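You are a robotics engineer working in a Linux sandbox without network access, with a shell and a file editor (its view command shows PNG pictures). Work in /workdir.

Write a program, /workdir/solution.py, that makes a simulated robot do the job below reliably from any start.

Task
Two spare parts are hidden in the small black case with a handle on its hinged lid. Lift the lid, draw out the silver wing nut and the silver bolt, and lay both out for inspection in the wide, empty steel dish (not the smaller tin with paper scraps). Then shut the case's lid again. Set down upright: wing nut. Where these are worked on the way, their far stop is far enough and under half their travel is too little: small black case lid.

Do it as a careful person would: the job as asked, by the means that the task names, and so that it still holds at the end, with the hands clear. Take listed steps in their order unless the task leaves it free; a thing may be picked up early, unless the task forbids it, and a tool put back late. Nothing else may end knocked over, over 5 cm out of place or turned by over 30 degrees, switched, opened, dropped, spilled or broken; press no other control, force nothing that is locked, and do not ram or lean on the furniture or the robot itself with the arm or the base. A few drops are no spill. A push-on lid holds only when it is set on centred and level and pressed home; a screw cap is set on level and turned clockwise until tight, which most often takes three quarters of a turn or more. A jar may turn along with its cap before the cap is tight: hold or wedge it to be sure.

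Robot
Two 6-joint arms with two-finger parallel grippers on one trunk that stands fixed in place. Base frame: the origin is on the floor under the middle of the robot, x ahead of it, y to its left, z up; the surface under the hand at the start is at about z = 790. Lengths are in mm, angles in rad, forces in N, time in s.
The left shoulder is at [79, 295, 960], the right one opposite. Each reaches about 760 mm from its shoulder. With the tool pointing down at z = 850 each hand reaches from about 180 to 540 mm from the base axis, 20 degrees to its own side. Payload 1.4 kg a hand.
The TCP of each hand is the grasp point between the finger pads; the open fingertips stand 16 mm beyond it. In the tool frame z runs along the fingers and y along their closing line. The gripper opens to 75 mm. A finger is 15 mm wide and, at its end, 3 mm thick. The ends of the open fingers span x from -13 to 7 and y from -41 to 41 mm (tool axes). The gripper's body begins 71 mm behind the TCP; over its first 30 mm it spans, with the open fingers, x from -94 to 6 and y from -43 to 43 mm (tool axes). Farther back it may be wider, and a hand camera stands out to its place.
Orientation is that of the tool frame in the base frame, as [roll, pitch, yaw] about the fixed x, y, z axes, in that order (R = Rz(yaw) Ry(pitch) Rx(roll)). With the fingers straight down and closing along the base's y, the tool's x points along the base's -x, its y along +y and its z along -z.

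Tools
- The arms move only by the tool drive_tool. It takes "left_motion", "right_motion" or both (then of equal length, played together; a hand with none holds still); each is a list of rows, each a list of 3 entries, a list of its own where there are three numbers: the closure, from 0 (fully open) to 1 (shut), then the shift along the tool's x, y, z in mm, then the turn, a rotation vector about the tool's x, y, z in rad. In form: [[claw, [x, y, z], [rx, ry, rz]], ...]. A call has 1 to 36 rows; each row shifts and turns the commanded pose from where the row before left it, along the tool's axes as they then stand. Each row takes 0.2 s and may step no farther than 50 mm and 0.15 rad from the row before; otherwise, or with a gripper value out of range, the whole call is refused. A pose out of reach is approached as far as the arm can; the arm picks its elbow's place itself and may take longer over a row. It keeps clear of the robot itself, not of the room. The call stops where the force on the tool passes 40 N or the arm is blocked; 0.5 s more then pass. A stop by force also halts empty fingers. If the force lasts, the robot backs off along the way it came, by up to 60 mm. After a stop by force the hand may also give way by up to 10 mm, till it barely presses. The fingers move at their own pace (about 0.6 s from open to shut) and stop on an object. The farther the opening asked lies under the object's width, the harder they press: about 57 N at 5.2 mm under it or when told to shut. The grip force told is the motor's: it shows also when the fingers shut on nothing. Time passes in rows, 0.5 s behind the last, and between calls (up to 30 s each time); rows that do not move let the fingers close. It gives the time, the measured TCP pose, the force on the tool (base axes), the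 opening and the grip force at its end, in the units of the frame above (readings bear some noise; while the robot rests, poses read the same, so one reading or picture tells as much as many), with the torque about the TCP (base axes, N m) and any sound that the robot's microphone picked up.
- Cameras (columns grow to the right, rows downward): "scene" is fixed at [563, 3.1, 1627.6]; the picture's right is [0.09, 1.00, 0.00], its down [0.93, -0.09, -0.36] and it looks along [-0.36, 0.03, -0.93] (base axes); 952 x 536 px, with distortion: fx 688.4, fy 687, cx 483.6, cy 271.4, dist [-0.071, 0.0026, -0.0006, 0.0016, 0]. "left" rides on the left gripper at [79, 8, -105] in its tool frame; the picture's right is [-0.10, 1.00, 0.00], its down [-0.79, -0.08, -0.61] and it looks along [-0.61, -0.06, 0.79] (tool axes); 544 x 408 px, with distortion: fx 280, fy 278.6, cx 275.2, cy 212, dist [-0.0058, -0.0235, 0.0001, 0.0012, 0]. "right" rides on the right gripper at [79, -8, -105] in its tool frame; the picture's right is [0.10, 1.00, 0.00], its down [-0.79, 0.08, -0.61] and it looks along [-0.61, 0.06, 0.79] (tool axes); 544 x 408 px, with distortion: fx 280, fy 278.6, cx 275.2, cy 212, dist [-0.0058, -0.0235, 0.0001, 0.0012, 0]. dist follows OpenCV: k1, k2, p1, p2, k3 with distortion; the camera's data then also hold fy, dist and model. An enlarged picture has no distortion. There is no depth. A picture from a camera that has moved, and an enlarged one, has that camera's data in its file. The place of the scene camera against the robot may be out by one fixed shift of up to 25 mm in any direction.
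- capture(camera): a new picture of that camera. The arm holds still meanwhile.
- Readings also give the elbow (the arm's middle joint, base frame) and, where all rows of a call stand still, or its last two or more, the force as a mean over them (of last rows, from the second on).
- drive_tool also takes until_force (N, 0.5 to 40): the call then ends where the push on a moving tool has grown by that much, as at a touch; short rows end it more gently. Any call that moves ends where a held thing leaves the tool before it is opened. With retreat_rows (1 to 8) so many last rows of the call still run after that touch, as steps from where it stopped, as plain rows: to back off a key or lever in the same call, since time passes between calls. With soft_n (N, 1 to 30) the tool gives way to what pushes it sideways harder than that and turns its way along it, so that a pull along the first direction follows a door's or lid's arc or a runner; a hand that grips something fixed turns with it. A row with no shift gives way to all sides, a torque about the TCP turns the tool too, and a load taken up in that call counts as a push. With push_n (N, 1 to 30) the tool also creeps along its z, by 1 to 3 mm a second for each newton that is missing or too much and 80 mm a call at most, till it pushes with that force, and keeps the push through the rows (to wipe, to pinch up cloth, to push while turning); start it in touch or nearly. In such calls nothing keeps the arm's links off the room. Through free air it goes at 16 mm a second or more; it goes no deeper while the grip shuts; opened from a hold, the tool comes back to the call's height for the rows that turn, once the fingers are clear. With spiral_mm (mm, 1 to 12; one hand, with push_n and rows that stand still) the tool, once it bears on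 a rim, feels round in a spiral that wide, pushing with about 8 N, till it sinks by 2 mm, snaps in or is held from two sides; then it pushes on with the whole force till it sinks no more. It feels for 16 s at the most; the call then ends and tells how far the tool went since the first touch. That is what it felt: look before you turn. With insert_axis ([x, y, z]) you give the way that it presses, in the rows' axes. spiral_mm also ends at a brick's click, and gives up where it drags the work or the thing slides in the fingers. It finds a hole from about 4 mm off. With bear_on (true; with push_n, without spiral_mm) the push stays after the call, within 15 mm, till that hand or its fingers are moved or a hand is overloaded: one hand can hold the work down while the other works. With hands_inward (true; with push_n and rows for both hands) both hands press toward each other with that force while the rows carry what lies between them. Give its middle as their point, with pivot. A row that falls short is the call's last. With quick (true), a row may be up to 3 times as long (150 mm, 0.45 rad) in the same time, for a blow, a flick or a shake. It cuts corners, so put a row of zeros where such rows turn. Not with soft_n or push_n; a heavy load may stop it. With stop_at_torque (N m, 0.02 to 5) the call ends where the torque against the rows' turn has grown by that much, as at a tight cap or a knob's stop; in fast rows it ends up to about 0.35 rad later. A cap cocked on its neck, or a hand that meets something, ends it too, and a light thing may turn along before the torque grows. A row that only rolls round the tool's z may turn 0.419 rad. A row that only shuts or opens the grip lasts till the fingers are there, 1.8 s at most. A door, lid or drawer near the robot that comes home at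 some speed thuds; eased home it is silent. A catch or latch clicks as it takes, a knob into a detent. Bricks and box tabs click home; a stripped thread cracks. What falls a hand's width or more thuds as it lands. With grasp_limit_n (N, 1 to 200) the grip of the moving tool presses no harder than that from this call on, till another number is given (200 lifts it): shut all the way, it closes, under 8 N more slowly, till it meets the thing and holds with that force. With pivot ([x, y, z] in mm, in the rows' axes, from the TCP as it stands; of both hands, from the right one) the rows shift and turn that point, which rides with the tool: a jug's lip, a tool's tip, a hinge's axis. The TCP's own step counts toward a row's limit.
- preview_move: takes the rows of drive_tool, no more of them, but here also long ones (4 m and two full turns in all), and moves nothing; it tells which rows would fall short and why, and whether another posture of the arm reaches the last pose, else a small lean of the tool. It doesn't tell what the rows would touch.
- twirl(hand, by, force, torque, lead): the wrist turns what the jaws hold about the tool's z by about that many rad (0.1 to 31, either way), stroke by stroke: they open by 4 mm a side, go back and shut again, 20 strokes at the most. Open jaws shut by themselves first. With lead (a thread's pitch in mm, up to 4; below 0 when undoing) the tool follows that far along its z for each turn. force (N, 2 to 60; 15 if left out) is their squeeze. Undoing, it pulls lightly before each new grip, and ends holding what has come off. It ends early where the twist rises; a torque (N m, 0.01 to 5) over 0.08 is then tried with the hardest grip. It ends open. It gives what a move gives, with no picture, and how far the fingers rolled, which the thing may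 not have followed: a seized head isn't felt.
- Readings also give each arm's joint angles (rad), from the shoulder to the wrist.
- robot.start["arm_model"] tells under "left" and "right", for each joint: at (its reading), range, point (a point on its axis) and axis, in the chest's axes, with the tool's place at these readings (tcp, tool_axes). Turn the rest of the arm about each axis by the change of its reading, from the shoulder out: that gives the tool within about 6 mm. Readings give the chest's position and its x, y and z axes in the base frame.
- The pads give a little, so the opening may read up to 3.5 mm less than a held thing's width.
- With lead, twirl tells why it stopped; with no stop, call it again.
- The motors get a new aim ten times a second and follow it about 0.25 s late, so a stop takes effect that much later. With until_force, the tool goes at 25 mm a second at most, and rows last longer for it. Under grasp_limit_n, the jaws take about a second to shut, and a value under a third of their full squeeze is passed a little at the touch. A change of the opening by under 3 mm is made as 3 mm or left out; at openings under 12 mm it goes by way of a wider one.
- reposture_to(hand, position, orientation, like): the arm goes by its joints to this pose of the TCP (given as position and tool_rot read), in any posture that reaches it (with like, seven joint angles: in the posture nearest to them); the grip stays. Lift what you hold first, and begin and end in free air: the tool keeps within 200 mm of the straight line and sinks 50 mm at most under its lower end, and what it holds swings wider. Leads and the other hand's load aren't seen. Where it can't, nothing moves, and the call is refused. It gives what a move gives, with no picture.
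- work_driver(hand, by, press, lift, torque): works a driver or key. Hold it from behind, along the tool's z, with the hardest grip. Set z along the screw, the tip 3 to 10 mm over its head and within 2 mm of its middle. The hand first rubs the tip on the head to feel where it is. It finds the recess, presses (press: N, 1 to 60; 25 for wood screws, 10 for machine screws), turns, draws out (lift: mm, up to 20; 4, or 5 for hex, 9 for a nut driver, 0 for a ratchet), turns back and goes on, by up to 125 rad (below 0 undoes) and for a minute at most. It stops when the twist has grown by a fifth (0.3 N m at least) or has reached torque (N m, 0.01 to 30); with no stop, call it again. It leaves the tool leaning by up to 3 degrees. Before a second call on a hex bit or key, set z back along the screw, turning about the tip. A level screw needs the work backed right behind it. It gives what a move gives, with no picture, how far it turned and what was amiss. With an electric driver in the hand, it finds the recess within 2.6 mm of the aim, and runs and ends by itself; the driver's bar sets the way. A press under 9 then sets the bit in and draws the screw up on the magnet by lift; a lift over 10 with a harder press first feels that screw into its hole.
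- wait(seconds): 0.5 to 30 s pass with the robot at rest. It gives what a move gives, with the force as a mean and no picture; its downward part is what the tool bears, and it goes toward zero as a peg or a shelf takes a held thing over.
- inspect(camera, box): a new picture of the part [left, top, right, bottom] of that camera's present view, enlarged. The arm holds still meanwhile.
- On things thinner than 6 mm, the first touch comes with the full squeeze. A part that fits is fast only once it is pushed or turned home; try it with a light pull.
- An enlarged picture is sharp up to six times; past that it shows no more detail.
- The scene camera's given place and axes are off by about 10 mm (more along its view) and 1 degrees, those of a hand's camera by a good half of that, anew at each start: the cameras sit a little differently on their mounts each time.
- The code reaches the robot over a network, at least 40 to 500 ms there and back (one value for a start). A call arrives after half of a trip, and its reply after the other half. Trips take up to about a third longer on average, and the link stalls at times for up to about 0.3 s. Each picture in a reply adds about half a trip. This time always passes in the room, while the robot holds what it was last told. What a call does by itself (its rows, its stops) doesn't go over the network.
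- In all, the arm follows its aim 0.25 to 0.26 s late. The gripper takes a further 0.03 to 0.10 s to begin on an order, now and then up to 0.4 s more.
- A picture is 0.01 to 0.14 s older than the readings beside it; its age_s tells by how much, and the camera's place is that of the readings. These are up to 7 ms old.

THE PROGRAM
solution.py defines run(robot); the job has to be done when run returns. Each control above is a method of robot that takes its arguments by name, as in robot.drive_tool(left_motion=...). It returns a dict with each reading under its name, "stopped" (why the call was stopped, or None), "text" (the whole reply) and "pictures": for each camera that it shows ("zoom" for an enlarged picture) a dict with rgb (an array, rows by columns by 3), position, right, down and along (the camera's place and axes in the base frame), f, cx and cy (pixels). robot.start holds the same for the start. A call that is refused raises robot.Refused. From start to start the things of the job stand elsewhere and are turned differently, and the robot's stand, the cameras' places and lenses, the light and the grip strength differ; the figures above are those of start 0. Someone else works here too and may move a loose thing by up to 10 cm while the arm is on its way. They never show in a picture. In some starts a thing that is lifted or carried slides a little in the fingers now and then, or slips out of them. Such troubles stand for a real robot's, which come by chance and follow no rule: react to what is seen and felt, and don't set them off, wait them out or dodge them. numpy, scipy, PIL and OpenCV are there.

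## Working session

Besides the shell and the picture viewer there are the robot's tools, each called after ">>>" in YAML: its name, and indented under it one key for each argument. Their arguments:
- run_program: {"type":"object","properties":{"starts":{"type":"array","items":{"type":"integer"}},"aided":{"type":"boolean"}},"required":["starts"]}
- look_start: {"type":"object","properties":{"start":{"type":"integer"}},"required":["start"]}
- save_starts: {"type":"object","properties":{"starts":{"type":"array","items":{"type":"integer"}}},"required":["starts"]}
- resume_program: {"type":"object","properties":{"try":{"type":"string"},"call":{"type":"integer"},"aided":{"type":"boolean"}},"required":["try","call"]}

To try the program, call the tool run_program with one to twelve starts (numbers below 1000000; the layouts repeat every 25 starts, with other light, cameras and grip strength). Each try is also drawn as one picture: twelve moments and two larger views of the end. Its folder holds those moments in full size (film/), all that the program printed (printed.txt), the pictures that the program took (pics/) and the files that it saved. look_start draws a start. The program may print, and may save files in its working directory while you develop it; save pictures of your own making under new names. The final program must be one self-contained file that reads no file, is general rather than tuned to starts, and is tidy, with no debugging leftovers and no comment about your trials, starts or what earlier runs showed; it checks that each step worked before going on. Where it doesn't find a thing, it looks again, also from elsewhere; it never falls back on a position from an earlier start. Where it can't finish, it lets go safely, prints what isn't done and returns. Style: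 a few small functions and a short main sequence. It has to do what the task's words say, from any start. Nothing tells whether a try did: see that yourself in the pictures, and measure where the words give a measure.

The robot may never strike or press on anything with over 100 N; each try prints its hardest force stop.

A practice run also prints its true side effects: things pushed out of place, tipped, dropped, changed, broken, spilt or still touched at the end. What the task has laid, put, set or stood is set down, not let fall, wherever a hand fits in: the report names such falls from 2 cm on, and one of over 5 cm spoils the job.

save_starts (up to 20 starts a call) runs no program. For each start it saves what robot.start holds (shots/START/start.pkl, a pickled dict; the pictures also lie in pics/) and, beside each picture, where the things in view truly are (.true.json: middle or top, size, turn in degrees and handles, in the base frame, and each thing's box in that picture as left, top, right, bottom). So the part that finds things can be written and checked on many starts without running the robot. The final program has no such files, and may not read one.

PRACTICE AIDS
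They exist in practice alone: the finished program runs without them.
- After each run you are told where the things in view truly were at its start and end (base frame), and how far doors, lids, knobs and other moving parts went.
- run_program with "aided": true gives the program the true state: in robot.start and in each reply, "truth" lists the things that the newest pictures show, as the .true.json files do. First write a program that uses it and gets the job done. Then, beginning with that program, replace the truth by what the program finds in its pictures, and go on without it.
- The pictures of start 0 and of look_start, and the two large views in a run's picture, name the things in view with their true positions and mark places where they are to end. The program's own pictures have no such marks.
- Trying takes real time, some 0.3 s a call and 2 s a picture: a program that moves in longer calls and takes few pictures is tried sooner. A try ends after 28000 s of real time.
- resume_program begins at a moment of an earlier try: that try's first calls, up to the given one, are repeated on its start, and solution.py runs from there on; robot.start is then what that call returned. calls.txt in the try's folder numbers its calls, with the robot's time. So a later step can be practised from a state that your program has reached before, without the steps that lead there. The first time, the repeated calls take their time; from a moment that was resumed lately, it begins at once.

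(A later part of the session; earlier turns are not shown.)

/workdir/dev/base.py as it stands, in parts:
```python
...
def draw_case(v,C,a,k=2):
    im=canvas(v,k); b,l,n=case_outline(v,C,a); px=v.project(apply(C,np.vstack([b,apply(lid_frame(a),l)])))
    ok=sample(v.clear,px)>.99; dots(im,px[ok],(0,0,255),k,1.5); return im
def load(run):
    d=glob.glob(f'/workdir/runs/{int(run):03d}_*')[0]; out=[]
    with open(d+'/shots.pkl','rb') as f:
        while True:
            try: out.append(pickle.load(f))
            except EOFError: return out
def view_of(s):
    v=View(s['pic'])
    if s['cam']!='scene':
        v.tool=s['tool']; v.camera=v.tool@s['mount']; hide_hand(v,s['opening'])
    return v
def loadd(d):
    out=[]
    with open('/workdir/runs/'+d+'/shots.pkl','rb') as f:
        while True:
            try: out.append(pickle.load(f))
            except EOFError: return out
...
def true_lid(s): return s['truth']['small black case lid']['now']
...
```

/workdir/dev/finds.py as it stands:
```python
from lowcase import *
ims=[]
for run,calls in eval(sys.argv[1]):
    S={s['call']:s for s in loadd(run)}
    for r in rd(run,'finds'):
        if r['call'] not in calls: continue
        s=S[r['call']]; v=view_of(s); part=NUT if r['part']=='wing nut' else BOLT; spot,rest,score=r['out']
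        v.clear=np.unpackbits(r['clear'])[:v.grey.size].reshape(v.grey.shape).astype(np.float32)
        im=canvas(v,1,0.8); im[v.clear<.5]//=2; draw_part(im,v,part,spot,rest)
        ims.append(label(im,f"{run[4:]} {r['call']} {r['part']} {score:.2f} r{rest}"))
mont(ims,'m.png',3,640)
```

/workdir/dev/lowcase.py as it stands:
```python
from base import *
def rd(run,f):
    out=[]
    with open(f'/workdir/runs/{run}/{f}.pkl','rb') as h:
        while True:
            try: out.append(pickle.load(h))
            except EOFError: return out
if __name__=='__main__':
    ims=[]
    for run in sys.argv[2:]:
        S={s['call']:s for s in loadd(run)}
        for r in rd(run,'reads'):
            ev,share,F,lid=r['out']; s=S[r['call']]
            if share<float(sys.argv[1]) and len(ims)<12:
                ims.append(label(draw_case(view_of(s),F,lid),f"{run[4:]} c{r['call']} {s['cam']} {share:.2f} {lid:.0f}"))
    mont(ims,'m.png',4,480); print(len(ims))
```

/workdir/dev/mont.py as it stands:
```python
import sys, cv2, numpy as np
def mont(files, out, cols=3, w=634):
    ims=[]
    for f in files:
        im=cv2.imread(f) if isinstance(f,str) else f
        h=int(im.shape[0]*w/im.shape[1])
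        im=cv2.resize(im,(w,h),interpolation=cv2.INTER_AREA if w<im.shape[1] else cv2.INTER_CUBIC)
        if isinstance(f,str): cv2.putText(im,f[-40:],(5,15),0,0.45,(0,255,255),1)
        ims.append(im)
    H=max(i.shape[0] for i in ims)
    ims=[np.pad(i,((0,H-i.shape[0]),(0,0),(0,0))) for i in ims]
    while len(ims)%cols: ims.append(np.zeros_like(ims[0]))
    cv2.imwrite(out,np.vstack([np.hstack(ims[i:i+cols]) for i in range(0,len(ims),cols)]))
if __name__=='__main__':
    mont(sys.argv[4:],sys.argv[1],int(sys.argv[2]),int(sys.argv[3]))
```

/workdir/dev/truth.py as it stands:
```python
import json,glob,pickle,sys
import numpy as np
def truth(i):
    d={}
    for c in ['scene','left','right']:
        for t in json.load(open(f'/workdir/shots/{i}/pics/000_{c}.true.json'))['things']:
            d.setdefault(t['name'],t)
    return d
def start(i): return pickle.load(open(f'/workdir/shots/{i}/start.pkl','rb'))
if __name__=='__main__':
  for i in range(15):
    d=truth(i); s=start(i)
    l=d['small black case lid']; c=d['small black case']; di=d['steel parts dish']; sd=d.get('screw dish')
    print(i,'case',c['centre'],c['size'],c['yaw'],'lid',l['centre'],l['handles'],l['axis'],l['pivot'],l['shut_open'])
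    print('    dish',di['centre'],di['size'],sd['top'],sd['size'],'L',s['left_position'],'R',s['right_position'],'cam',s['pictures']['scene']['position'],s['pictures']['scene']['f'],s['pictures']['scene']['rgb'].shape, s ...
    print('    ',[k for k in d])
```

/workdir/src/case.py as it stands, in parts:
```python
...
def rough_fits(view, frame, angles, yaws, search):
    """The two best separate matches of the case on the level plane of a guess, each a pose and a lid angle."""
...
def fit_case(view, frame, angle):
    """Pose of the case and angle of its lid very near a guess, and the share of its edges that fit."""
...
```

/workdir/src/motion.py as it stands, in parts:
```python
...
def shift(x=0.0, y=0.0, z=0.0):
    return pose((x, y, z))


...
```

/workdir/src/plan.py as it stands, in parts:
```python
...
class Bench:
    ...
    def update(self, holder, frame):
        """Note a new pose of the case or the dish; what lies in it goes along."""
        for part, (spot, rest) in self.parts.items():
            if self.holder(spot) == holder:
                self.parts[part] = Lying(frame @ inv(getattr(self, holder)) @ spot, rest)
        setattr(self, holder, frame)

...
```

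>>> run_program:
  starts: [83,84,85,86,87,88,89]
  aided: true

```text
start 83: the program ran to its end; ended at 188 s after 135 calls; force stops 0; side effects: none; picture: runs/045_start83/film.png
truly, at the start (base frame, mm): small black case lid middle [401.0, 100.0, 835.0], turned to -0.0 degrees (shut 0.0, open 100.0); screw dish top [320.0, -167.0, 804.0], turned 153.0 degrees; steel parts dish middle [320.0, -167.0, 811.0], turned 153.0 degrees; small black case middle [400.0, 100.0, 808.0], turned -90.0 degrees; batch card middle [565.0, 40.0, 791.0], turned -87.0 degrees; short white plate middle [565.0, 330.0, 795.0], turned 1.0 degrees; scrap tin middle [580.0, -250.0, 820.0], turned -90.0 degrees
truly, at the end (base frame, mm): small black case lid middle [405.0, 99.0, 835.0], turned to -0.0 degrees (shut 0.0, open 100.0); wing nut middle [308.0, -138.0, 814.0], turned -56.0 degrees; screw dish top [320.0, -167.0, 804.0], turned 153.0 degrees; bolt middle [298.0, -181.0, 813.0], turned -58.0 degrees; steel parts dish middle [320.0, -167.0, 811.0], turned 153.0 degrees; short white plate middle [565.0, 330.0, 795.0], turned 1.0 degrees
truly, parts that move: small black case lid turns from 0 (shut) to 100 (open) degrees: -0 at the start, -0 to 100 on the way, -0 at the end; start button slides from 0 (shut) to 5 (open) mm: -0 at the start, -0 to -0 on the way, -0 at the end; stop button slides from 0 (shut) to 5 (open) mm: -0 at the start, -0 to -0 on the way, -0 at the end; jog button slides from 0 (shut) to 5 (open) mm: -0 at the start, -0 to -0 on the way, -0 at the end
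   [call 124 heard: thud]
Done.
cpu 28

start 84: the program ran to its end; ended at 221 s after 139 calls; force stops 0; side effects: none; picture: runs/045_start84/film.png
truly, at the start (base frame, mm): small black case lid middle [400.0, 100.0, 835.0], turned to -0.0 degrees (shut 0.0, open 100.0); screw dish top [361.0, -253.0, 804.0], turned 68.0 degrees; small black case middle [400.0, 100.0, 808.0], turned -90.0 degrees; steel parts dish middle [361.0, -253.0, 811.0], turned 68.0 degrees; batch card middle [565.0, 40.0, 791.0], turned -87.0 degrees; short white plate middle [565.0, 330.0, 795.0], turned 1.0 degrees; liner paper wad middle [560.0, -240.0, 801.0]; scrap tin middle [580.0, -250.0, 820.0], turned -90.0 degrees; liner paper wad middle [578.0, -270.0, 803.0]; liner paper wad middle [599.0, -243.0, 799.0]; rubber stamp middle [710.0, 80.0, 829.0], turned -90.0 degrees
truly, at the end (base frame, mm): small black case lid middle [404.0, 101.0, 835.0], turned to -0.0 degrees (shut 0.0, open 100.0); wing nut middle [362.0, -276.0, 814.0], turned -176.0 degrees; screw dish top [361.0, -253.0, 804.0], turned 68.0 degrees; bolt middle [350.0, -230.0, 813.0], turned -177.0 degrees; steel parts dish middle [361.0, -253.0, 811.0], turned 68.0 degrees; short white plate middle [565.0, 330.0, 795.0], turned 1.0 degrees; liner paper wad middle [560.0, -240.0, 801.0]; liner paper wad middle [578.0, -270.0, 803.0]; scrap tin middle [580.0, -250.0, 820.0], turned -90.0 degrees
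truly, parts that move: small black case lid turns from 0 (shut) to 100 (open) degrees: -0 at the start, -0 to 100 on the way, -0 at the end
   [call 128 heard: thud]
Done.
cpu 30

start 85: the program ran to its end; ended at 175 s after 141 calls; force stops 0; side effects: none; picture: runs/045_start85/film.png
truly, at the start (base frame, mm): small black case lid middle [401.0, 150.0, 835.0], turned to -0.0 degrees (shut 0.0, open 100.0); screw dish top [366.0, -109.0, 804.0], turned 158.0 degrees; steel parts dish middle [366.0, -109.0, 811.0], turned 158.0 degrees; small black case middle [400.0, 150.0, 808.0], turned -90.0 degrees; short white plate middle [565.0, 380.0, 795.0], turned 1.0 degrees; batch card middle [565.0, 90.0, 791.0], turned -87.0 degrees; liner paper wad middle [560.0, -191.0, 801.0]; scrap tin middle [580.0, -200.0, 820.0], turned -90.0 degrees; liner paper wad middle [578.0, -220.0, 803.0]; liner paper wad middle [599.0, -193.0, 799.0]
truly, at the end (base frame, mm): small black case lid middle [407.0, 149.0, 835.0], turned to -0.0 degrees (shut 0.0, open 100.0); wing nut middle [344.0, -89.0, 814.0], turned -62.0 degrees; screw dish top [366.0, -109.0, 804.0], turned 158.0 degrees; bolt middle [378.0, -91.0, 813.0], turned -61.0 degrees; small black case middle [407.0, 149.0, 808.0], turned -90.0 degrees; short white plate middle [565.0, 380.0, 795.0], turned 1.0 degrees; steel parts dish middle [366.0, -109.0, 811.0], turned 158.0 degrees; liner paper wad middle [578.0, -220.0, 803.0]
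truly, parts that move: small black case lid turns from 0 (shut) to 100 (open) degrees: -0 at the start, -0 to 100 on the way, -0 at the end; stop button slides from 0 (shut) to 5 (open) mm: -0 at the start, -0 to -0 on the way, -0 at the end
   [call 130 heard: thud]
Done.
cpu 30

start 86: the program ran to its end; ended at 298 s after 209 calls; force stops 0; side effects: none; picture: runs/045_start86/film.png
truly, at the start (base frame, mm): small black case lid middle [451.0, 100.0, 835.0], turned to -0.0 degrees (shut 0.0, open 100.0); screw dish top [414.0, -225.0, 804.0], turned 92.0 degrees; small black case middle [450.0, 100.0, 808.0], turned -90.0 degrees; steel parts dish middle [414.0, -225.0, 811.0], turned 92.0 degrees; batch card middle [615.0, 40.0, 791.0], turned -87.0 degrees; short white plate middle [615.0, 330.0, 795.0], turned 1.0 degrees; liner paper wad middle [610.0, -241.0, 801.0]
truly, at the end (base frame, mm): small black case lid middle [455.0, 100.0, 835.0], turned to -0.0 degrees (shut 0.0, open 100.0); wing nut middle [416.0, -248.0, 814.0], turned 1.0 degrees; screw dish top [414.0, -225.0, 804.0], turned 92.0 degrees; bolt middle [410.0, -203.0, 813.0], turned -179.0 degrees; steel parts dish middle [414.0, -225.0, 811.0], turned 92.0 degrees
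truly, parts that move: small black case lid turns from 0 (shut) to 100 (open) degrees: -0 at the start, -0 to 100 on the way, -0 at the end
   [call 198 heard: thud]
Done.
cpu 38

start 87: the program ran to its end; ended at 173 s after 128 calls; force stops 0; side effects: none; picture: runs/045_start87/film.png
truly, at the start (base frame, mm): small black case lid middle [451.0, 150.0, 835.0], turned to -0.0 degrees (shut 0.0, open 100.0); screw dish top [377.0, -75.0, 804.0], turned 12.0 degrees; steel parts dish middle [377.0, -75.0, 811.0], turned 12.0 degrees; small black case middle [450.0, 150.0, 808.0], turned -90.0 degrees; batch card middle [615.0, 90.0, 791.0], turned -87.0 degrees; liner paper wad middle [610.0, -191.0, 801.0]; scrap tin middle [630.0, -200.0, 820.0], turned -90.0 degrees; liner paper wad middle [628.0, -220.0, 803.0]
truly, at the end (base frame, mm): small black case lid middle [456.0, 149.0, 835.0], turned to -0.0 degrees (shut 0.0, open 100.0); wing nut middle [353.0, -73.0, 814.0], turned -61.0 degrees; screw dish top [377.0, -75.0, 804.0], turned 12.0 degrees; bolt middle [381.0, -47.0, 813.0], turned 139.0 degrees; steel parts dish middle [377.0, -75.0, 811.0], turned 12.0 degrees; small black case middle [456.0, 149.0, 808.0], turned -90.0 degrees
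truly, parts that move: small black case lid turns from 0 (shut) to 100 (open) degrees: -0 at the start, -0 to 100 on the way, -0 at the end; start button slides from 0 (shut) to 5 (open) mm: -0 at the start, -0 to -0 on the way, -0 at the end; stop button slides from 0 (shut) to 5 (open) mm: -0 at the start, -0 to -0 on the way, -0 at the end
Done.
cpu 28

start 88: the program ran to its end; ended at 272 s after 179 calls; force stops 0; side effects: none; picture: runs/045_start88/film.png
truly, at the start (base frame, mm): small black case lid middle [400.0, 150.0, 835.0], turned to -0.0 degrees (shut 0.0, open 100.0); screw dish top [400.0, -163.0, 804.0], turned -38.0 degrees; small black case middle [400.0, 150.0, 808.0], turned -90.0 degrees; steel parts dish middle [400.0, -163.0, 811.0], turned -38.0 degrees; short white plate middle [565.0, 380.0, 795.0], turned 1.0 degrees; batch card middle [565.0, 90.0, 791.0], turned -87.0 degrees; liner paper wad middle [560.0, -190.0, 801.0]; scrap tin middle [580.0, -200.0, 820.0], turned -90.0 degrees; liner paper wad middle [578.0, -220.0, 803.0]; liner paper wad middle [599.0, -193.0, 799.0]; rubber stamp middle [710.0, 130.0, 829.0], turned -90.0 degrees
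truly, at the end (base frame, mm): small black case lid middle [409.0, 149.0, 835.0], turned to -0.0 degrees (shut 0.0, open 100.0); wing nut middle [383.0, -147.0, 814.0], turned -61.0 degrees; screw dish top [400.0, -163.0, 804.0], turned -38.0 degrees; bolt middle [413.0, -184.0, 813.0], turned 21.0 degrees; steel parts dish middle [400.0, -163.0, 811.0], turned -38.0 degrees; small black case middle [409.0, 149.0, 808.0], turned -90.0 degrees; short white plate middle [565.0, 380.0, 795.0], turned 1.0 degrees
truly, parts that move: small black case lid turns from 0 (shut) to 100 (open) degrees: -0 at the start, -0 to 100 on the way, -0 at the end
Done.
cpu 33

start 89: the program ran to its end; ended at 345 s after 200 calls; force stops 0; side effects: none; picture: runs/045_start89/film.png
truly, at the start (base frame, mm): small black case lid middle [351.0, 100.0, 835.0], turned to -0.0 degrees (shut 0.0, open 100.0); screw dish top [321.0, -88.0, 804.0], turned -120.0 degrees; small black case middle [350.0, 100.0, 808.0], turned -90.0 degrees; steel parts dish middle [321.0, -88.0, 811.0], turned -120.0 degrees; batch card middle [515.0, 40.0, 791.0], turned -87.0 degrees; short white plate middle [515.0, 330.0, 795.0], turned 1.0 degrees; scrap tin middle [530.0, -250.0, 820.0], turned -90.0 degrees; rubber stamp middle [660.0, 80.0, 829.0], turned -90.0 degrees; ink pad middle [660.0, -20.0, 798.0], turned -90.0 degrees
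truly, at the end (base frame, mm): small black case lid middle [357.0, 100.0, 835.0], turned to -0.0 degrees (shut 0.0, open 100.0); wing nut middle [298.0, -90.0, 814.0], turned -63.0 degrees; screw dish top [321.0, -88.0, 804.0], turned -120.0 degrees; bolt middle [316.0, -61.0, 813.0], turned -45.0 degrees; short white plate middle [515.0, 330.0, 795.0], turned 1.0 degrees; scrap tin middle [530.0, -250.0, 820.0], turned -90.0 degrees; steel parts dish middle [321.0, -88.0, 811.0], turned -120.0 degrees; small black case middle [356.0, 100.0, 808.0], turned -89.0 degrees
truly, parts that move: small black case lid turns from 0 (shut) to 100 (open) degrees: -0 at the start, -0 to 100 on the way, -0 at the end; start button slides from 0 (shut) to 5 (open) mm: -0 at the start, -0 to -0 on the way, -0 at the end
Trouble: the case is not where it was.
Done.
cpu 51
```

```bash
cd /workdir && grep -n -v descent runs/045_start89/log.txt | cut -c1-190 | head -120
```

```text
1:> survey  call 0
2:> locate wing nut call 3
3:> view_case  call 3
4:  case 0.99 0 [ 0.6  5.2 -1.4]
5:> raise_by_handle  call 5
6:  case 0.74 0 [-7.9  3.2 15.9]
7:   lidtruth -0.0 [350.0, 100.0, 808.0]
8:Trouble: the case is not where it was.
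9:> survey  call 8
10:> locate wing nut call 10
11:> view_case  call 10
12:  case 1.0 0 [0.3 0.9 0.6]
13:> raise_by_handle  call 12
14:  case 1.0 0 [ 2.4 -4.1 -4.9]
15:  case 0.98 48 [ 1.7 -1.5 -0.1]
16:   lidtruth 76.4 [351.0, 100.0, 808.0]
17:> swing_by_edge  call 22
18:  case 0.95 77 [-3.5 -0.7 -0.7]
19:   lidtruth 100.0 [351.0, 100.0, 808.0]
20:> view_case  call 27
21:  case 0.97 101 [2.4 2.9 0.3]
22:  part bolt case 32 None 0.42 [345.8 101.3 793.9] -88 0
23:  part bolt case 32 None 0.75 [344.4 126.9 793.1] 93 0
24:  part bolt case 14 None 0.77 [344.6 127.  793.3] 93 0
25:  part wing nut case 32 None 0.82 [348.4  63.5 794.9] -87 0
26:  part wing nut case 32 None 0.39 [315.2 153.2 794.6] -136 1
27:  part wing nut case 14 None 0.82 [348.3  63.9 795.1] -87 0
28:grasp wing nut left (0, 0, 5) [175.9  15.  178.9] [295.9 -89.8] 0
29:> pick wing nut call 35
30:  case 0.98 101 [-2.2  0.7  0.2]
31:  part wing nut case 24 0 0.79 [346.2  65.  796.2] -86 0
32:  part wing nut case 8 0 0.74 [347.3  65.7 796.2] -85 0
34:  part wing nut case 10 0 0.63 [349.4  64.7 794. ] -86 0
35:  grip 11.5
36:   truth [('bolt', [353.0, 130.0, 803.0], -89.0, 0, [794.0, 811.0]), ('wing nut', [344.0, 70.0, 854.0], -89.0, 1, [844.0, 864.0])]
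37:> place  call 56
38:  dish 0.91 [-1.7  0.2  2.1]
40:  part wing nut dish 18 None 0.6 [294.9 -94.6 803.8] 123 0
41:   truth [('bolt', [353.0, 130.0, 803.0], -89.0, 0, [794.0, 811.0]), ('wing nut', [298.0, -90.0, 814.0], -63.0, 0, [804.0, 823.0])]
42:grasp bolt left (3, 0, 6) [176.    5.   -0.3] [316.5 -67.6] 0
43:> pick bolt call 72
44:  case 0.91 101 [ 5.9  1.4 -1.2]
45:  part bolt case 24 0 0.71 [348.9 127.6 791.8] 96 0
46:  part bolt case 8 0 0.64 [350.3 125.9 791.4] 96 0
48:  part bolt case 9 0 0.59 [350.4 127.5 792.6] 97 0
49:  grip 8.3
50:   truth [('bolt', [348.0, 134.0, 855.0], -88.0, 1, [846.0, 865.0]), ('wing nut', [298.0, -90.0, 814.0], -63.0, 0, [804.0, 823.0])]
51:> place  call 93
52:  dish 0.84 [ 1.5 -0.6  3.7]
54:  part bolt dish 18 None 0.58 [312.6 -63.  805.4] 139 0
55:   truth [('bolt', [315.0, -61.0, 813.0], -44.0, 0, [804.0, 821.0]), ('wing nut', [298.0, -90.0, 814.0], -63.0, 0, [804.0, 823.0])]
56:> review  call 109
57:> view_dish  call 109
58:  dish 0.93 [3.8 4.7 0.4]
59:  part wing nut dish 14 None 0.74 [295.  -93.3 803. ] 121 0
60:  part bolt dish 14 None 0.45 [308.2 -66.2 804.3] 140 0
61:  part bolt dish 54 None 0.44 [308.7 -66.4 803.9] 143 0
62:  part bolt dish 14 None 0.46 [308.4 -66.3 803.1] 140 0
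63:  part wing nut dish 54 None 0.73 [294.5 -93.8 803.7] 119 0
64:  part wing nut dish 14 None 0.73 [294.3 -93.9 804.1] 119 0
65:> locate bolt call 118
66:> view_dish  call 118
67:  dish 0.88 [ 2.   0.9 -0.2]
68:  part bolt dish 54 None 0.46 [310.8 -65.3 803.6] 143 0
69:  part bolt dish 14 None 0.48 [310.3 -65.2 802.9] 141 0
70:  part wing nut dish 54 None 0.71 [296.5 -92.8 803.7] -60 0
71:  part wing nut dish 14 None 0.71 [296.3 -93.1 804.1] 121 0
72:grasp bolt left (3, 0, 6) [-176.     5.     0.3] [319.2 -67.6] 0
73:> pick bolt call 124
74:  dish 0.85 [-1.2 -0.6 -0.6]
75:  part bolt dish 24 0 0.57 [312.8 -63.5 803.6] 139 0
76:  part bolt dish 8 0 0.63 [313.9 -64.9 804.5] 139 0
78:  part bolt dish 9 0 0.66 [313.3 -66.  803.9] 139 0
79:  grip 8.3
80:   truth [('bolt', [316.0, -58.0, 847.0], -45.0, 2, [838.0, 857.0]), ('wing nut', [298.0, -90.0, 814.0], -63.0, 0, [804.0, 823.0])]
81:> place  call 149
82:  dish 0.9 [ 0.1 -0.   1.2]
84:  part bolt dish 18 None 0.6 [315.4 -62.7 803.8] 139 0
85:   truth [('bolt', [316.0, -61.0, 813.0], -45.0, 0, [804.0, 821.0]), ('wing nut', [298.0, -90.0, 814.0], -63.0, 0, [804.0, 823.0])]
86:> review  call 166
87:> view_dish  call 166
88:  dish 0.94 [ 0.3 -0.2  1.1]
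89:  part wing nut dish 14 None 0.73 [295.5 -93.7 805.3] 120 0
90:  part bolt dish 14 None 0.44 [311.2 -66.5 802.5] 140 0
91:  part bolt dish 54 None 0.44 [311.3 -65.9 803.8] 137 0
92:  part bolt dish 14 None 0.47 [310.7 -66.6 802.9] 140 0
93:  part wing nut dish 54 None 0.72 [295.7 -94.  804.2] 120 0
94:  part wing nut dish 14 None 0.74 [295.4 -94.2 804.4] 120 0
95:> view_case  call 175
96:  case 0.96 100 [-0.6 -0.9 -5.4]
97:> swing_by_edge  call 178
98:  case 0.97 100 [-0.8 -4.   0.8]
99:   lidtruth 74.3 [355.0, 101.0, 808.0]
100:> view_case  call 183
101:  case 0.98 75 [ 1.5  3.  -0.8]
102:> lower_by_handle  call 185
103:   lidtruth -0.0 [356.0, 100.0, 808.0]
104:> view_case  call 192
105:  case 1.0 0 [1.4 0.5 0.2]
106:> review  call 194
107:> view_dish  call 194
108:  dish 0.92 [-0.1 -0.3 -0.5]
109:  part wing nut dish 14 None 0.74 [295.8 -93.6 804.1] 120 0
110:  part bolt dish 14 None 0.47 [311.  -66.6 802.2] 141 0
111:Done.
112:cpu 51
```

View /workdir/runs/045_start89/film.png

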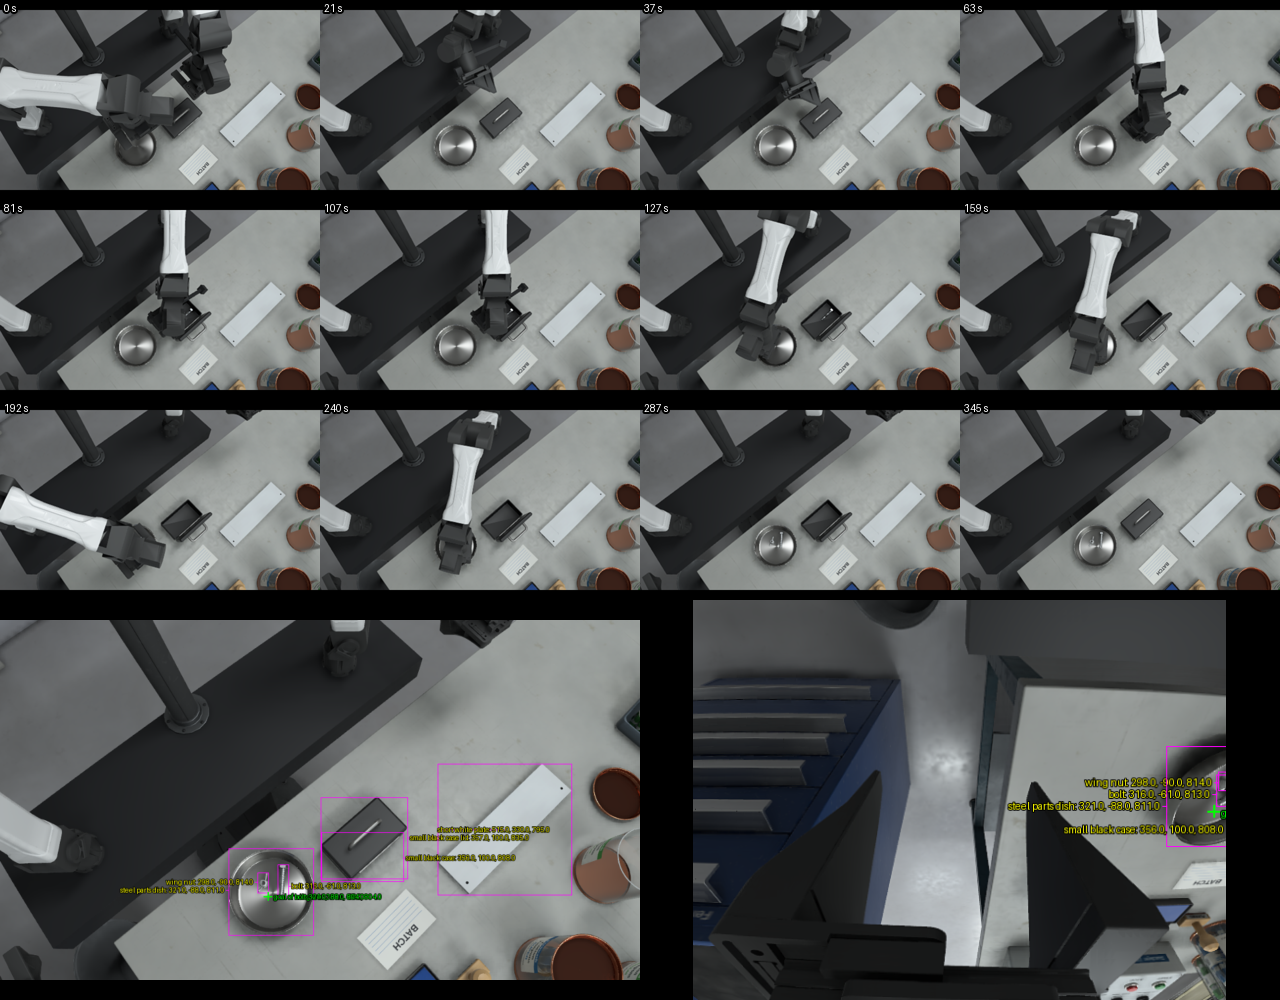

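```bash
cd /workdir/dev && export OMP_NUM_THREADS=1 OPENBLAS_NUM_THREADS=1; python3 lowcase.py 0.8 045_start89; cp m.png m1.png; python3 finds.py "[('045_start89',[109,113,114,126,127])]"; python3 - <<'E'
import cv2,numpy as np
a=cv2.imread('m1.png'); b=cv2.imread('m.png'); w=max(a.shape[1],b.shape[1])
p=lambda x:np.pad(x,((0,0),(0,w-x.shape[1]),(0,0)))
cv2.imwrite('m.png',cv2.resize(np.vstack([p(a),p(b)]),None,fx=.8,fy=.8))
E
grep -l "part bolt case 14 None 0.4" ../runs/0*/log.txt
```

```text
1
../runs/029_start33/log.txt
```

View /workdir/dev/m.png

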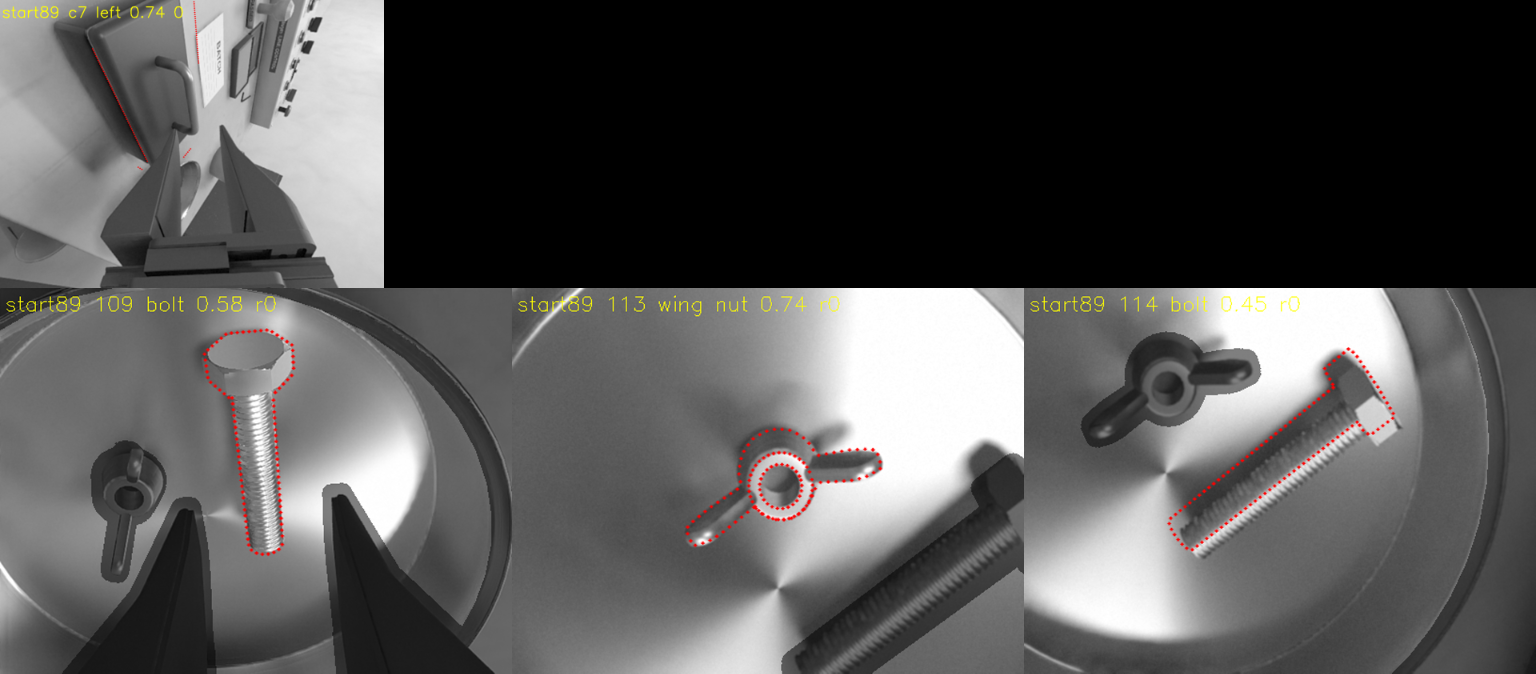

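```bash
cd /workdir/dev && export OMP_NUM_THREADS=1 OPENBLAS_NUM_THREADS=1; cat > t89.py <<'E'
from lowcase import *
run='045_start89'; S={s['call']:s for s in loadd(run)}
ims=[]
for r in rd(run,'reads'):
    if r['call'] not in (7,14): continue
    v=view_of(S[r['call']]); F=r['frame']; print(r['call'],r['k'])
    for h in range(-18,19,9):
        for rough in rough_fits(v,F@shift(z=h),[0],(0,),24):
            f=fit_case(v,*rough); print(h,(rough[0]-F)[:3,3].round(),'->',(f.frame-F)[:3,3].round(1),round(f.share,2),round(f.evidence))
    f=fit_case(v,F,0); print('direct',(f.frame-F)[:3,3].round(1),round(f.share,2),round(f.evidence))
    ims+=[draw_case(v,F,0),draw_case(v,f.frame,0)]
mont(ims,'m.png',2,700)
E
python3 t89.py
```

```text
7 {}
-18 [ 20.  -7. -18.] -> [ 21.3  -7.4 -20.1] 0.8 100
-18 [  7.   4. -18.] -> [ 4.1 -5.3 -5.6] 1.0 161
-9 [ 4. -4. -9.] -> [ 3.8 -5.  -5.4] 0.99 160
-9 [ 3. 12. -9.] -> [ 0.6  1.8 -2.9] 0.97 159
0 [ 0. -4.  0.] -> [ 3.2 -3.8 -4.9] 0.99 164
0 [-1. 12. -0.] -> [-1.1  5.1 -1.6] 0.95 152
9 [ 4. -4.  9.] -> [3.3 4.1 3.9] 0.32 67
9 [ 4. 12.  9.] -> [-6.4 19.3 12.8] 0.77 132
18 [-8.  4. 18.] -> [-7.9  3.2 15.9] 0.74 175
18 [-9. 24. 18.] -> [-9.1 26.1 14.9] 0.71 131
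direct [ 2.5 -2.3 -4.3] 1.0 163
14 {}
-18 [ 20.  -7. -18.] -> [ 20.5 -10.9 -19.9] 0.84 106
-18 [ 21. -23. -18.] -> [ 19.4 -24.8 -17.9] 0.78 99
-9 [ 4. -8. -9.] -> [ 3.6 -7.  -5.9] 0.9 154
-9 [ 3.  8. -9.] -> [ 2.4 -4.1 -4.9] 1.0 168
0 [ 0. -4.  0.] -> [ 2.6 -4.8 -5. ] 0.99 167
0 [-1. 12. -0.] -> [-1.7  4.  -1.9] 0.95 148
9 [ 4. -4.  9.] -> [2.5 3.6 3.2] 0.35 70
9 [-4. 12.  9.] -> [-3.9  8.5 -0.1] 0.91 136
18 [-8. -0. 18.] -> [-8.5 -0.5 15.6] 0.74 166
18 [-8. 16. 18.] -> [-8.3 21.3 12.3] 0.7 126
direct [ 2.4 -4.3 -4.9] 1.0 168
```

View /workdir/dev/m.png

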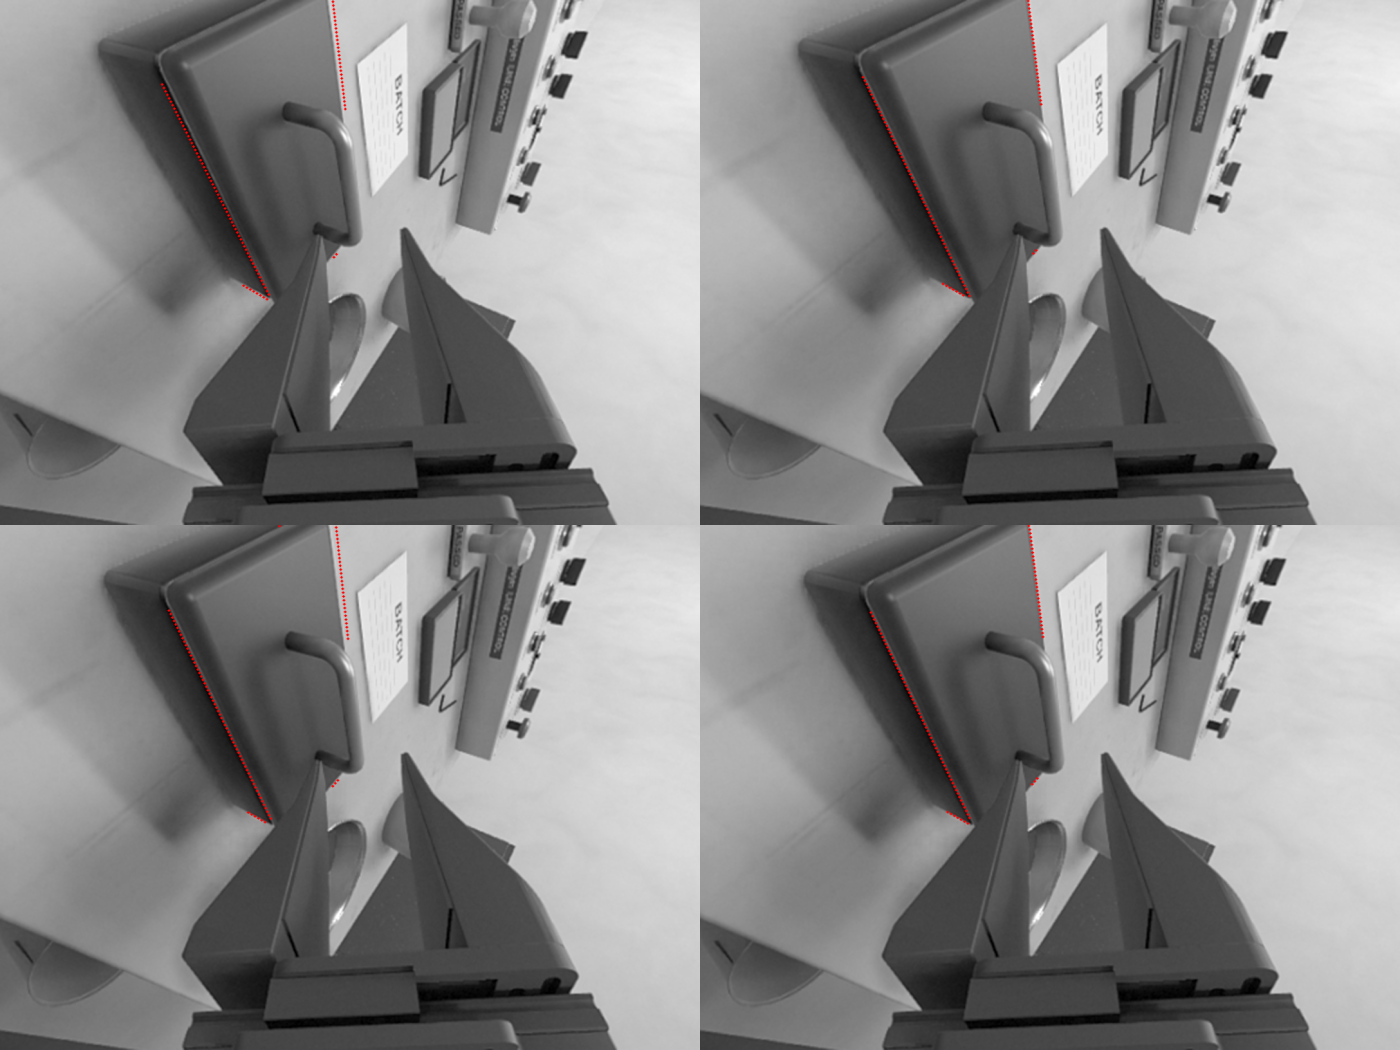

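```bash
cd /workdir/dev && export OMP_NUM_THREADS=1 OPENBLAS_NUM_THREADS=1; cat reads.py; cat base.py | head -40; ls ../runs/*/reads.pkl | wc -l
```

```text
from lowcase import *
ims=[]
for run,calls in eval(sys.argv[1]):
    S={s['call']:s for s in loadd(run)}
    for r in rd(run,'reads'):
        if r['call'] not in calls: continue
        s=S[r['call']]; v=view_of(s); f=CaseFit(*r['out'])
        k=2; im=canvas(v,k,0.55); b,l,n=case_outline(v,f.frame,f.lid); px=v.project(apply(f.frame,np.vstack([b,apply(lid_frame(f.lid),l)])))
        ok=sample(v.clear,px)>.99; off,w=find_steps(v,px,n,2); good=(np.abs(off)<1)&(w>0)
        dots(im,px[ok&good],(0,255,0),k,2); dots(im,px[ok&~good],(0,0,255),k,2)
        h=apply(inv(s['tool'])@f.frame@lid_frame(f.lid),HANDLE)
        ims.append(label(im[:640,50:950].copy(),f"{run[4:]} {r['call']} {f.share:.2f} {f.lid:.0f}/{true_lid(s):.0f} {h.round()}"))
mont(ims,'m.png',3,640)
import sys,pickle,glob,os,time
for f in 'head motion vision fingers arm case dish table parts plan job'.split():
    if os.path.exists(f'/workdir/src/{f}.py'): exec(compile(open(f'/workdir/src/{f}.py').read(),f'/workdir/src/{f}.py','exec'))
np.set_printoptions(precision=2,suppress=True,linewidth=170)
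from mont import mont
from truth import truth,start
def canvas(view,k=2,gamma=0.7):
    im=(255*(np.clip(np.dstack([view.grey]*3),0,255)/255)**gamma).astype(np.uint8)
    return cv2.resize(im,None,fx=k,fy=k,interpolation=cv2.INTER_CUBIC)
def dots(im,px,col,k=2,r=1):
    for u in np.reshape(px,(-1,2)):
        if np.abs(u).max()<5000: cv2.circle(im,tuple(int(round(v*16)) for v in (u+.5)*k-.5),int(r*16),col,-1,cv2.LINE_AA,4)
def label(im,t): cv2.putText(im,str(t),(5,int(im.shape[1]/22)),0,im.shape[1]/750,(0,255,255),max(1,im.shape[1]//500)); return im
def draw_case(v,C,a,k=2):
    im=canvas(v,k); b,l,n=case_outline(v,C,a); px=v.project(apply(C,np.vstack([b,apply(lid_frame(a),l)])))
    ok=sample(v.clear,px)>.99; dots(im,px[ok],(0,0,255),k,1.5); return im
def load(run):
    d=glob.glob(f'/workdir/runs/{int(run):03d}_*')[0]; out=[]
    with open(d+'/shots.pkl','rb') as f:
        while True:
            try: out.append(pickle.load(f))
            except EOFError: return out
def view_of(s):
    v=View(s['pic'])
    if s['cam']!='scene':
        v.tool=s['tool']; v.camera=v.tool@s['mount']; hide_hand(v,s['opening'])
    return v
def loadd(d):
    out=[]
    with open('/workdir/runs/'+d+'/shots.pkl','rb') as f:
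        while True:
            try: out.append(pickle.load(f))
            except EOFError: return out
def true_case(s):
    c=s['truth']['small black case']; return shift(*c['centre'][:2],790)@turn('z',c['yaw']+90)
def true_lid(s): return s['truth']['small black case lid']['now']
def draw_dish(v,D,k=2):
    im=canvas(v,k,.9); p,n=dish_lines(v,D); px=v.project(apply(D,p)); dots(im,px[sample(v.clear,px)>.99],(0,0,255),k,1.5); return im
def crop(im,v,P,k,half):
    u=(v.project(P)*k).astype(int); u=np.clip(u,0,im.shape[1::-1]); im=np.pad(im,((half,half),(half,half),(0,0))); return im[u[1]:u[1]+2*half,u[0]:u[0]+2*half].copy()
59
```

```bash
cd /workdir/dev && export OMP_NUM_THREADS=1 OPENBLAS_NUM_THREADS=1; cat > allfits.py <<'E'
from lowcase import *
out=[]
runs=sorted(p.split('/')[-2] for p in glob.glob('/workdir/runs/*/reads.pkl'))[-44:][int(sys.argv[1])::2]
for run in runs:
    S={s['call']:s for s in loadd(run)}
    for r in rd(run,'reads')[:14]:
        s=S[r['call']]; v=view_of(s); F=r['frame']; k=dict(search=24,yaws=(0,),heights=range(-18,19,9),lids=([0],range(42,96,4),[100])); k.update(r['k'])
        fits=[fit_case(v,*rough) for h,a in product(k['heights'],k['lids']) for rough in rough_fits(v,F@shift(z=h),a,k['yaws'],k['search'])]
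        out.append((run,r['call'],s['tag'],true_lid(s),k['search'],[(f.evidence,f.share,f.lid,(f.frame-F)[:3,3]) for f in fits]))
pickle.dump(out,open(f'allfits{sys.argv[1]}.pkl','wb'))
E
(timeout 560 python3 allfits.py 0 & timeout 560 python3 allfits.py 1; wait); python3 - <<'E'
import pickle,numpy as np
np.set_printoptions(precision=1,suppress=True)
R=pickle.load(open('allfits0.pkl','rb'))+pickle.load(open('allfits1.pkl','rb')); print(len(R))
for w in (50,100,200):
  print('w',w)
  for run,c,tag,lid,se,fits in R:
    a=max(fits,key=lambda f:f[0]-15*(f[3]**2).sum()/se**2); b=max(fits,key=lambda f:f[0]+w*f[1]-15*(f[3]**2).sum()/se**2)
    if np.linalg.norm(a[3]-b[3])>3 or abs(a[2]-b[2])>3: print(run,c,tag,lid,'|',round(a[0]),round(a[1],2),round(a[2]),a[3],'|',round(b[0]),round(b[1],2),round(b[2]),b[3])
E
```

```text
562
w 50
033_start14 9 raise_by_handle  -0.0 | 233 0.91 0 [-2.5  6.6 -1.7] | 230 0.99 0 [ 2.4 -3.9 -5.4]
033_start14 12 raise_by_handle  -0.0 | 254 0.73 0 [ 2.6 -1.9  0.7] | 271 0.97 0 [ 5.7 -8.9 -1.9]
033_start33 9 raise_by_handle  -0.0 | 256 0.94 0 [-2.3  3.7  4.3] | 254 1.0 0 [ 0.8 -1.6  1.2]
034_start55 15 raise_by_handle  43.8 | 353 0.92 52 [ 3.1 -2.9 -0.3] | 355 0.94 44 [ 7.4 -0.4 -7.6]
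034_start57 34 pick wing nut 100.0 | 354 0.84 101 [  8.4 -14.   -0.8] | 356 0.86 101 [15.8 -9.5 -4.7]
045_start89 7 raise_by_handle  -0.0 | 175 0.74 0 [-7.9  3.2 15.9] | 164 0.99 0 [ 3.2 -3.8 -4.9]
w 100
030_start25 25 swing_by_edge  77.0 | 201 0.85 78 [ 0.1 -4.6  1.7] | 207 0.87 73 [ 2.  10.  15.5]
033_start14 9 raise_by_handle  -0.0 | 233 0.91 0 [-2.5  6.6 -1.7] | 230 0.99 0 [ 2.4 -3.9 -5.4]
033_start14 12 raise_by_handle  -0.0 | 254 0.73 0 [ 2.6 -1.9  0.7] | 271 0.97 0 [ 5.7 -8.9 -1.9]
033_start33 9 raise_by_handle  -0.0 | 256 0.94 0 [-2.3  3.7  4.3] | 254 1.0 0 [ 0.8 -1.6  1.2]
033_start33 12 raise_by_handle  -0.0 | 349 0.98 0 [ 1.4 -4.  -1.9] | 363 1.0 0 [-3.7  8.   3.2]
033_start33 15 raise_by_handle  46.0 | 364 0.98 49 [ 4.5 -4.2 -1. ] | 364 1.0 38 [ 7.4 -0.  -7. ]
034_start55 15 raise_by_handle  43.8 | 353 0.92 52 [ 3.1 -2.9 -0.3] | 355 0.94 44 [ 7.4 -0.4 -7.6]
043_start62 9 raise_by_handle  -0.0 | 234 0.92 0 [ 1.4  6.3 -2.4] | 229 1.0 0 [ 5.2 -3.8 -7.3]
033_start25 7 raise_by_handle  -0.0 | 245 0.94 0 [-5.9 10.9  9.6] | 237 0.99 0 [-2.7  2.1  7.2]
034_start57 34 pick wing nut 100.0 | 354 0.84 101 [  8.4 -14.   -0.8] | 356 0.86 101 [15.8 -9.5 -4.7]
041_start62 14 raise_by_handle  47.0 | 343 0.88 46 [ 3.1 -2.8 -0.8] | 342 0.88 42 [ 2.4 -3.6 -0.8]
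044_start75 7 raise_by_handle  -0.0 | 279 0.96 0 [-4.7  6.1  8.3] | 276 0.99 0 [-3.5  1.5  7.2]
045_start89 7 raise_by_handle  -0.0 | 175 0.74 0 [-7.9  3.2 15.9] | 164 0.99 0 [ 3.2 -3.8 -4.9]
w 200
030_start25 25 swing_by_edge  77.0 | 201 0.85 78 [ 0.1 -4.6  1.7] | 207 0.87 73 [ 2.  10.  15.5]
033_start14 9 raise_by_handle  -0.0 | 233 0.91 0 [-2.5  6.6 -1.7] | 230 0.99 0 [ 2.4 -3.9 -5.4]
033_start14 12 raise_by_handle  -0.0 | 254 0.73 0 [ 2.6 -1.9  0.7] | 271 0.97 0 [ 5.7 -8.9 -1.9]
033_start33 9 raise_by_handle  -0.0 | 256 0.94 0 [-2.3  3.7  4.3] | 254 1.0 0 [ 0.8 -1.6  1.2]
033_start33 12 raise_by_handle  -0.0 | 349 0.98 0 [ 1.4 -4.  -1.9] | 363 1.0 0 [-3.7  8.   3.2]
033_start33 15 raise_by_handle  46.0 | 364 0.98 49 [ 4.5 -4.2 -1. ] | 364 1.0 38 [ 7.4 -0.  -7. ]
034_start51 33 pick wing nut 100.0 | 554 0.9 100 [-5.   1.8 -0.8] | 551 0.94 100 [-6.2 -1.7 -3.6]
034_start55 9 raise_by_handle  -0.0 | 264 0.98 0 [-0.8 -4.5  1.7] | 263 0.99 0 [-3.7 -1.6  3.6]
034_start55 15 raise_by_handle  43.8 | 353 0.92 52 [ 3.1 -2.9 -0.3] | 353 0.97 38 [ 7.8 11.8 -8.8]
034_start59 7 raise_by_handle  -0.0 | 246 0.97 0 [ 1.9  1.1 -1.5] | 244 0.99 0 [ 3.  -2.8 -2.9]
042_start33 9 raise_by_handle  -0.0 | 258 0.98 0 [-0.7  3.9  3. ] | 255 1.0 0 [ 0.5 -0.5  1.3]
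043_start62 9 raise_by_handle  -0.0 | 234 0.92 0 [ 1.4  6.3 -2.4] | 229 1.0 0 [ 5.2 -3.8 -7.3]
045_start86 7 raise_by_handle  -0.0 | 235 0.96 0 [ 4.2  2.8 -0.8] | 232 0.99 0 [ 5.2 -1.3 -2.3]
033_start25 7 raise_by_handle  -0.0 | 245 0.94 0 [-5.9 10.9  9.6] | 237 0.99 0 [-2.7  2.1  7.2]
034_start57 34 pick wing nut 100.0 | 354 0.84 101 [  8.4 -14.   -0.8] | 356 0.86 101 [15.8 -9.5 -4.7]
041_start62 14 raise_by_handle  47.0 | 343 0.88 46 [ 3.1 -2.8 -0.8] | 342 0.88 42 [ 2.4 -3.6 -0.8]
044_start75 7 raise_by_handle  -0.0 | 279 0.96 0 [-4.7  6.1  8.3] | 276 0.99 0 [-3.5  1.5  7.2]
044_start77 7 raise_by_handle  -0.0 | 240 0.96 0 [-3.   7.5  9.5] | 231 1.0 0 [1.8 0.4 5.5]
045_start83 12 raise_by_handle  44.1 | 389 0.99 38 [ 7.1  0.5 -0.6] | 390 1.0 38 [ 7.4  7.4 -0.3]
045_start89 7 raise_by_handle  -0.0 | 175 0.74 0 [-7.9  3.2 15.9] | 164 0.99 0 [ 3.2 -3.8 -4.9]
```

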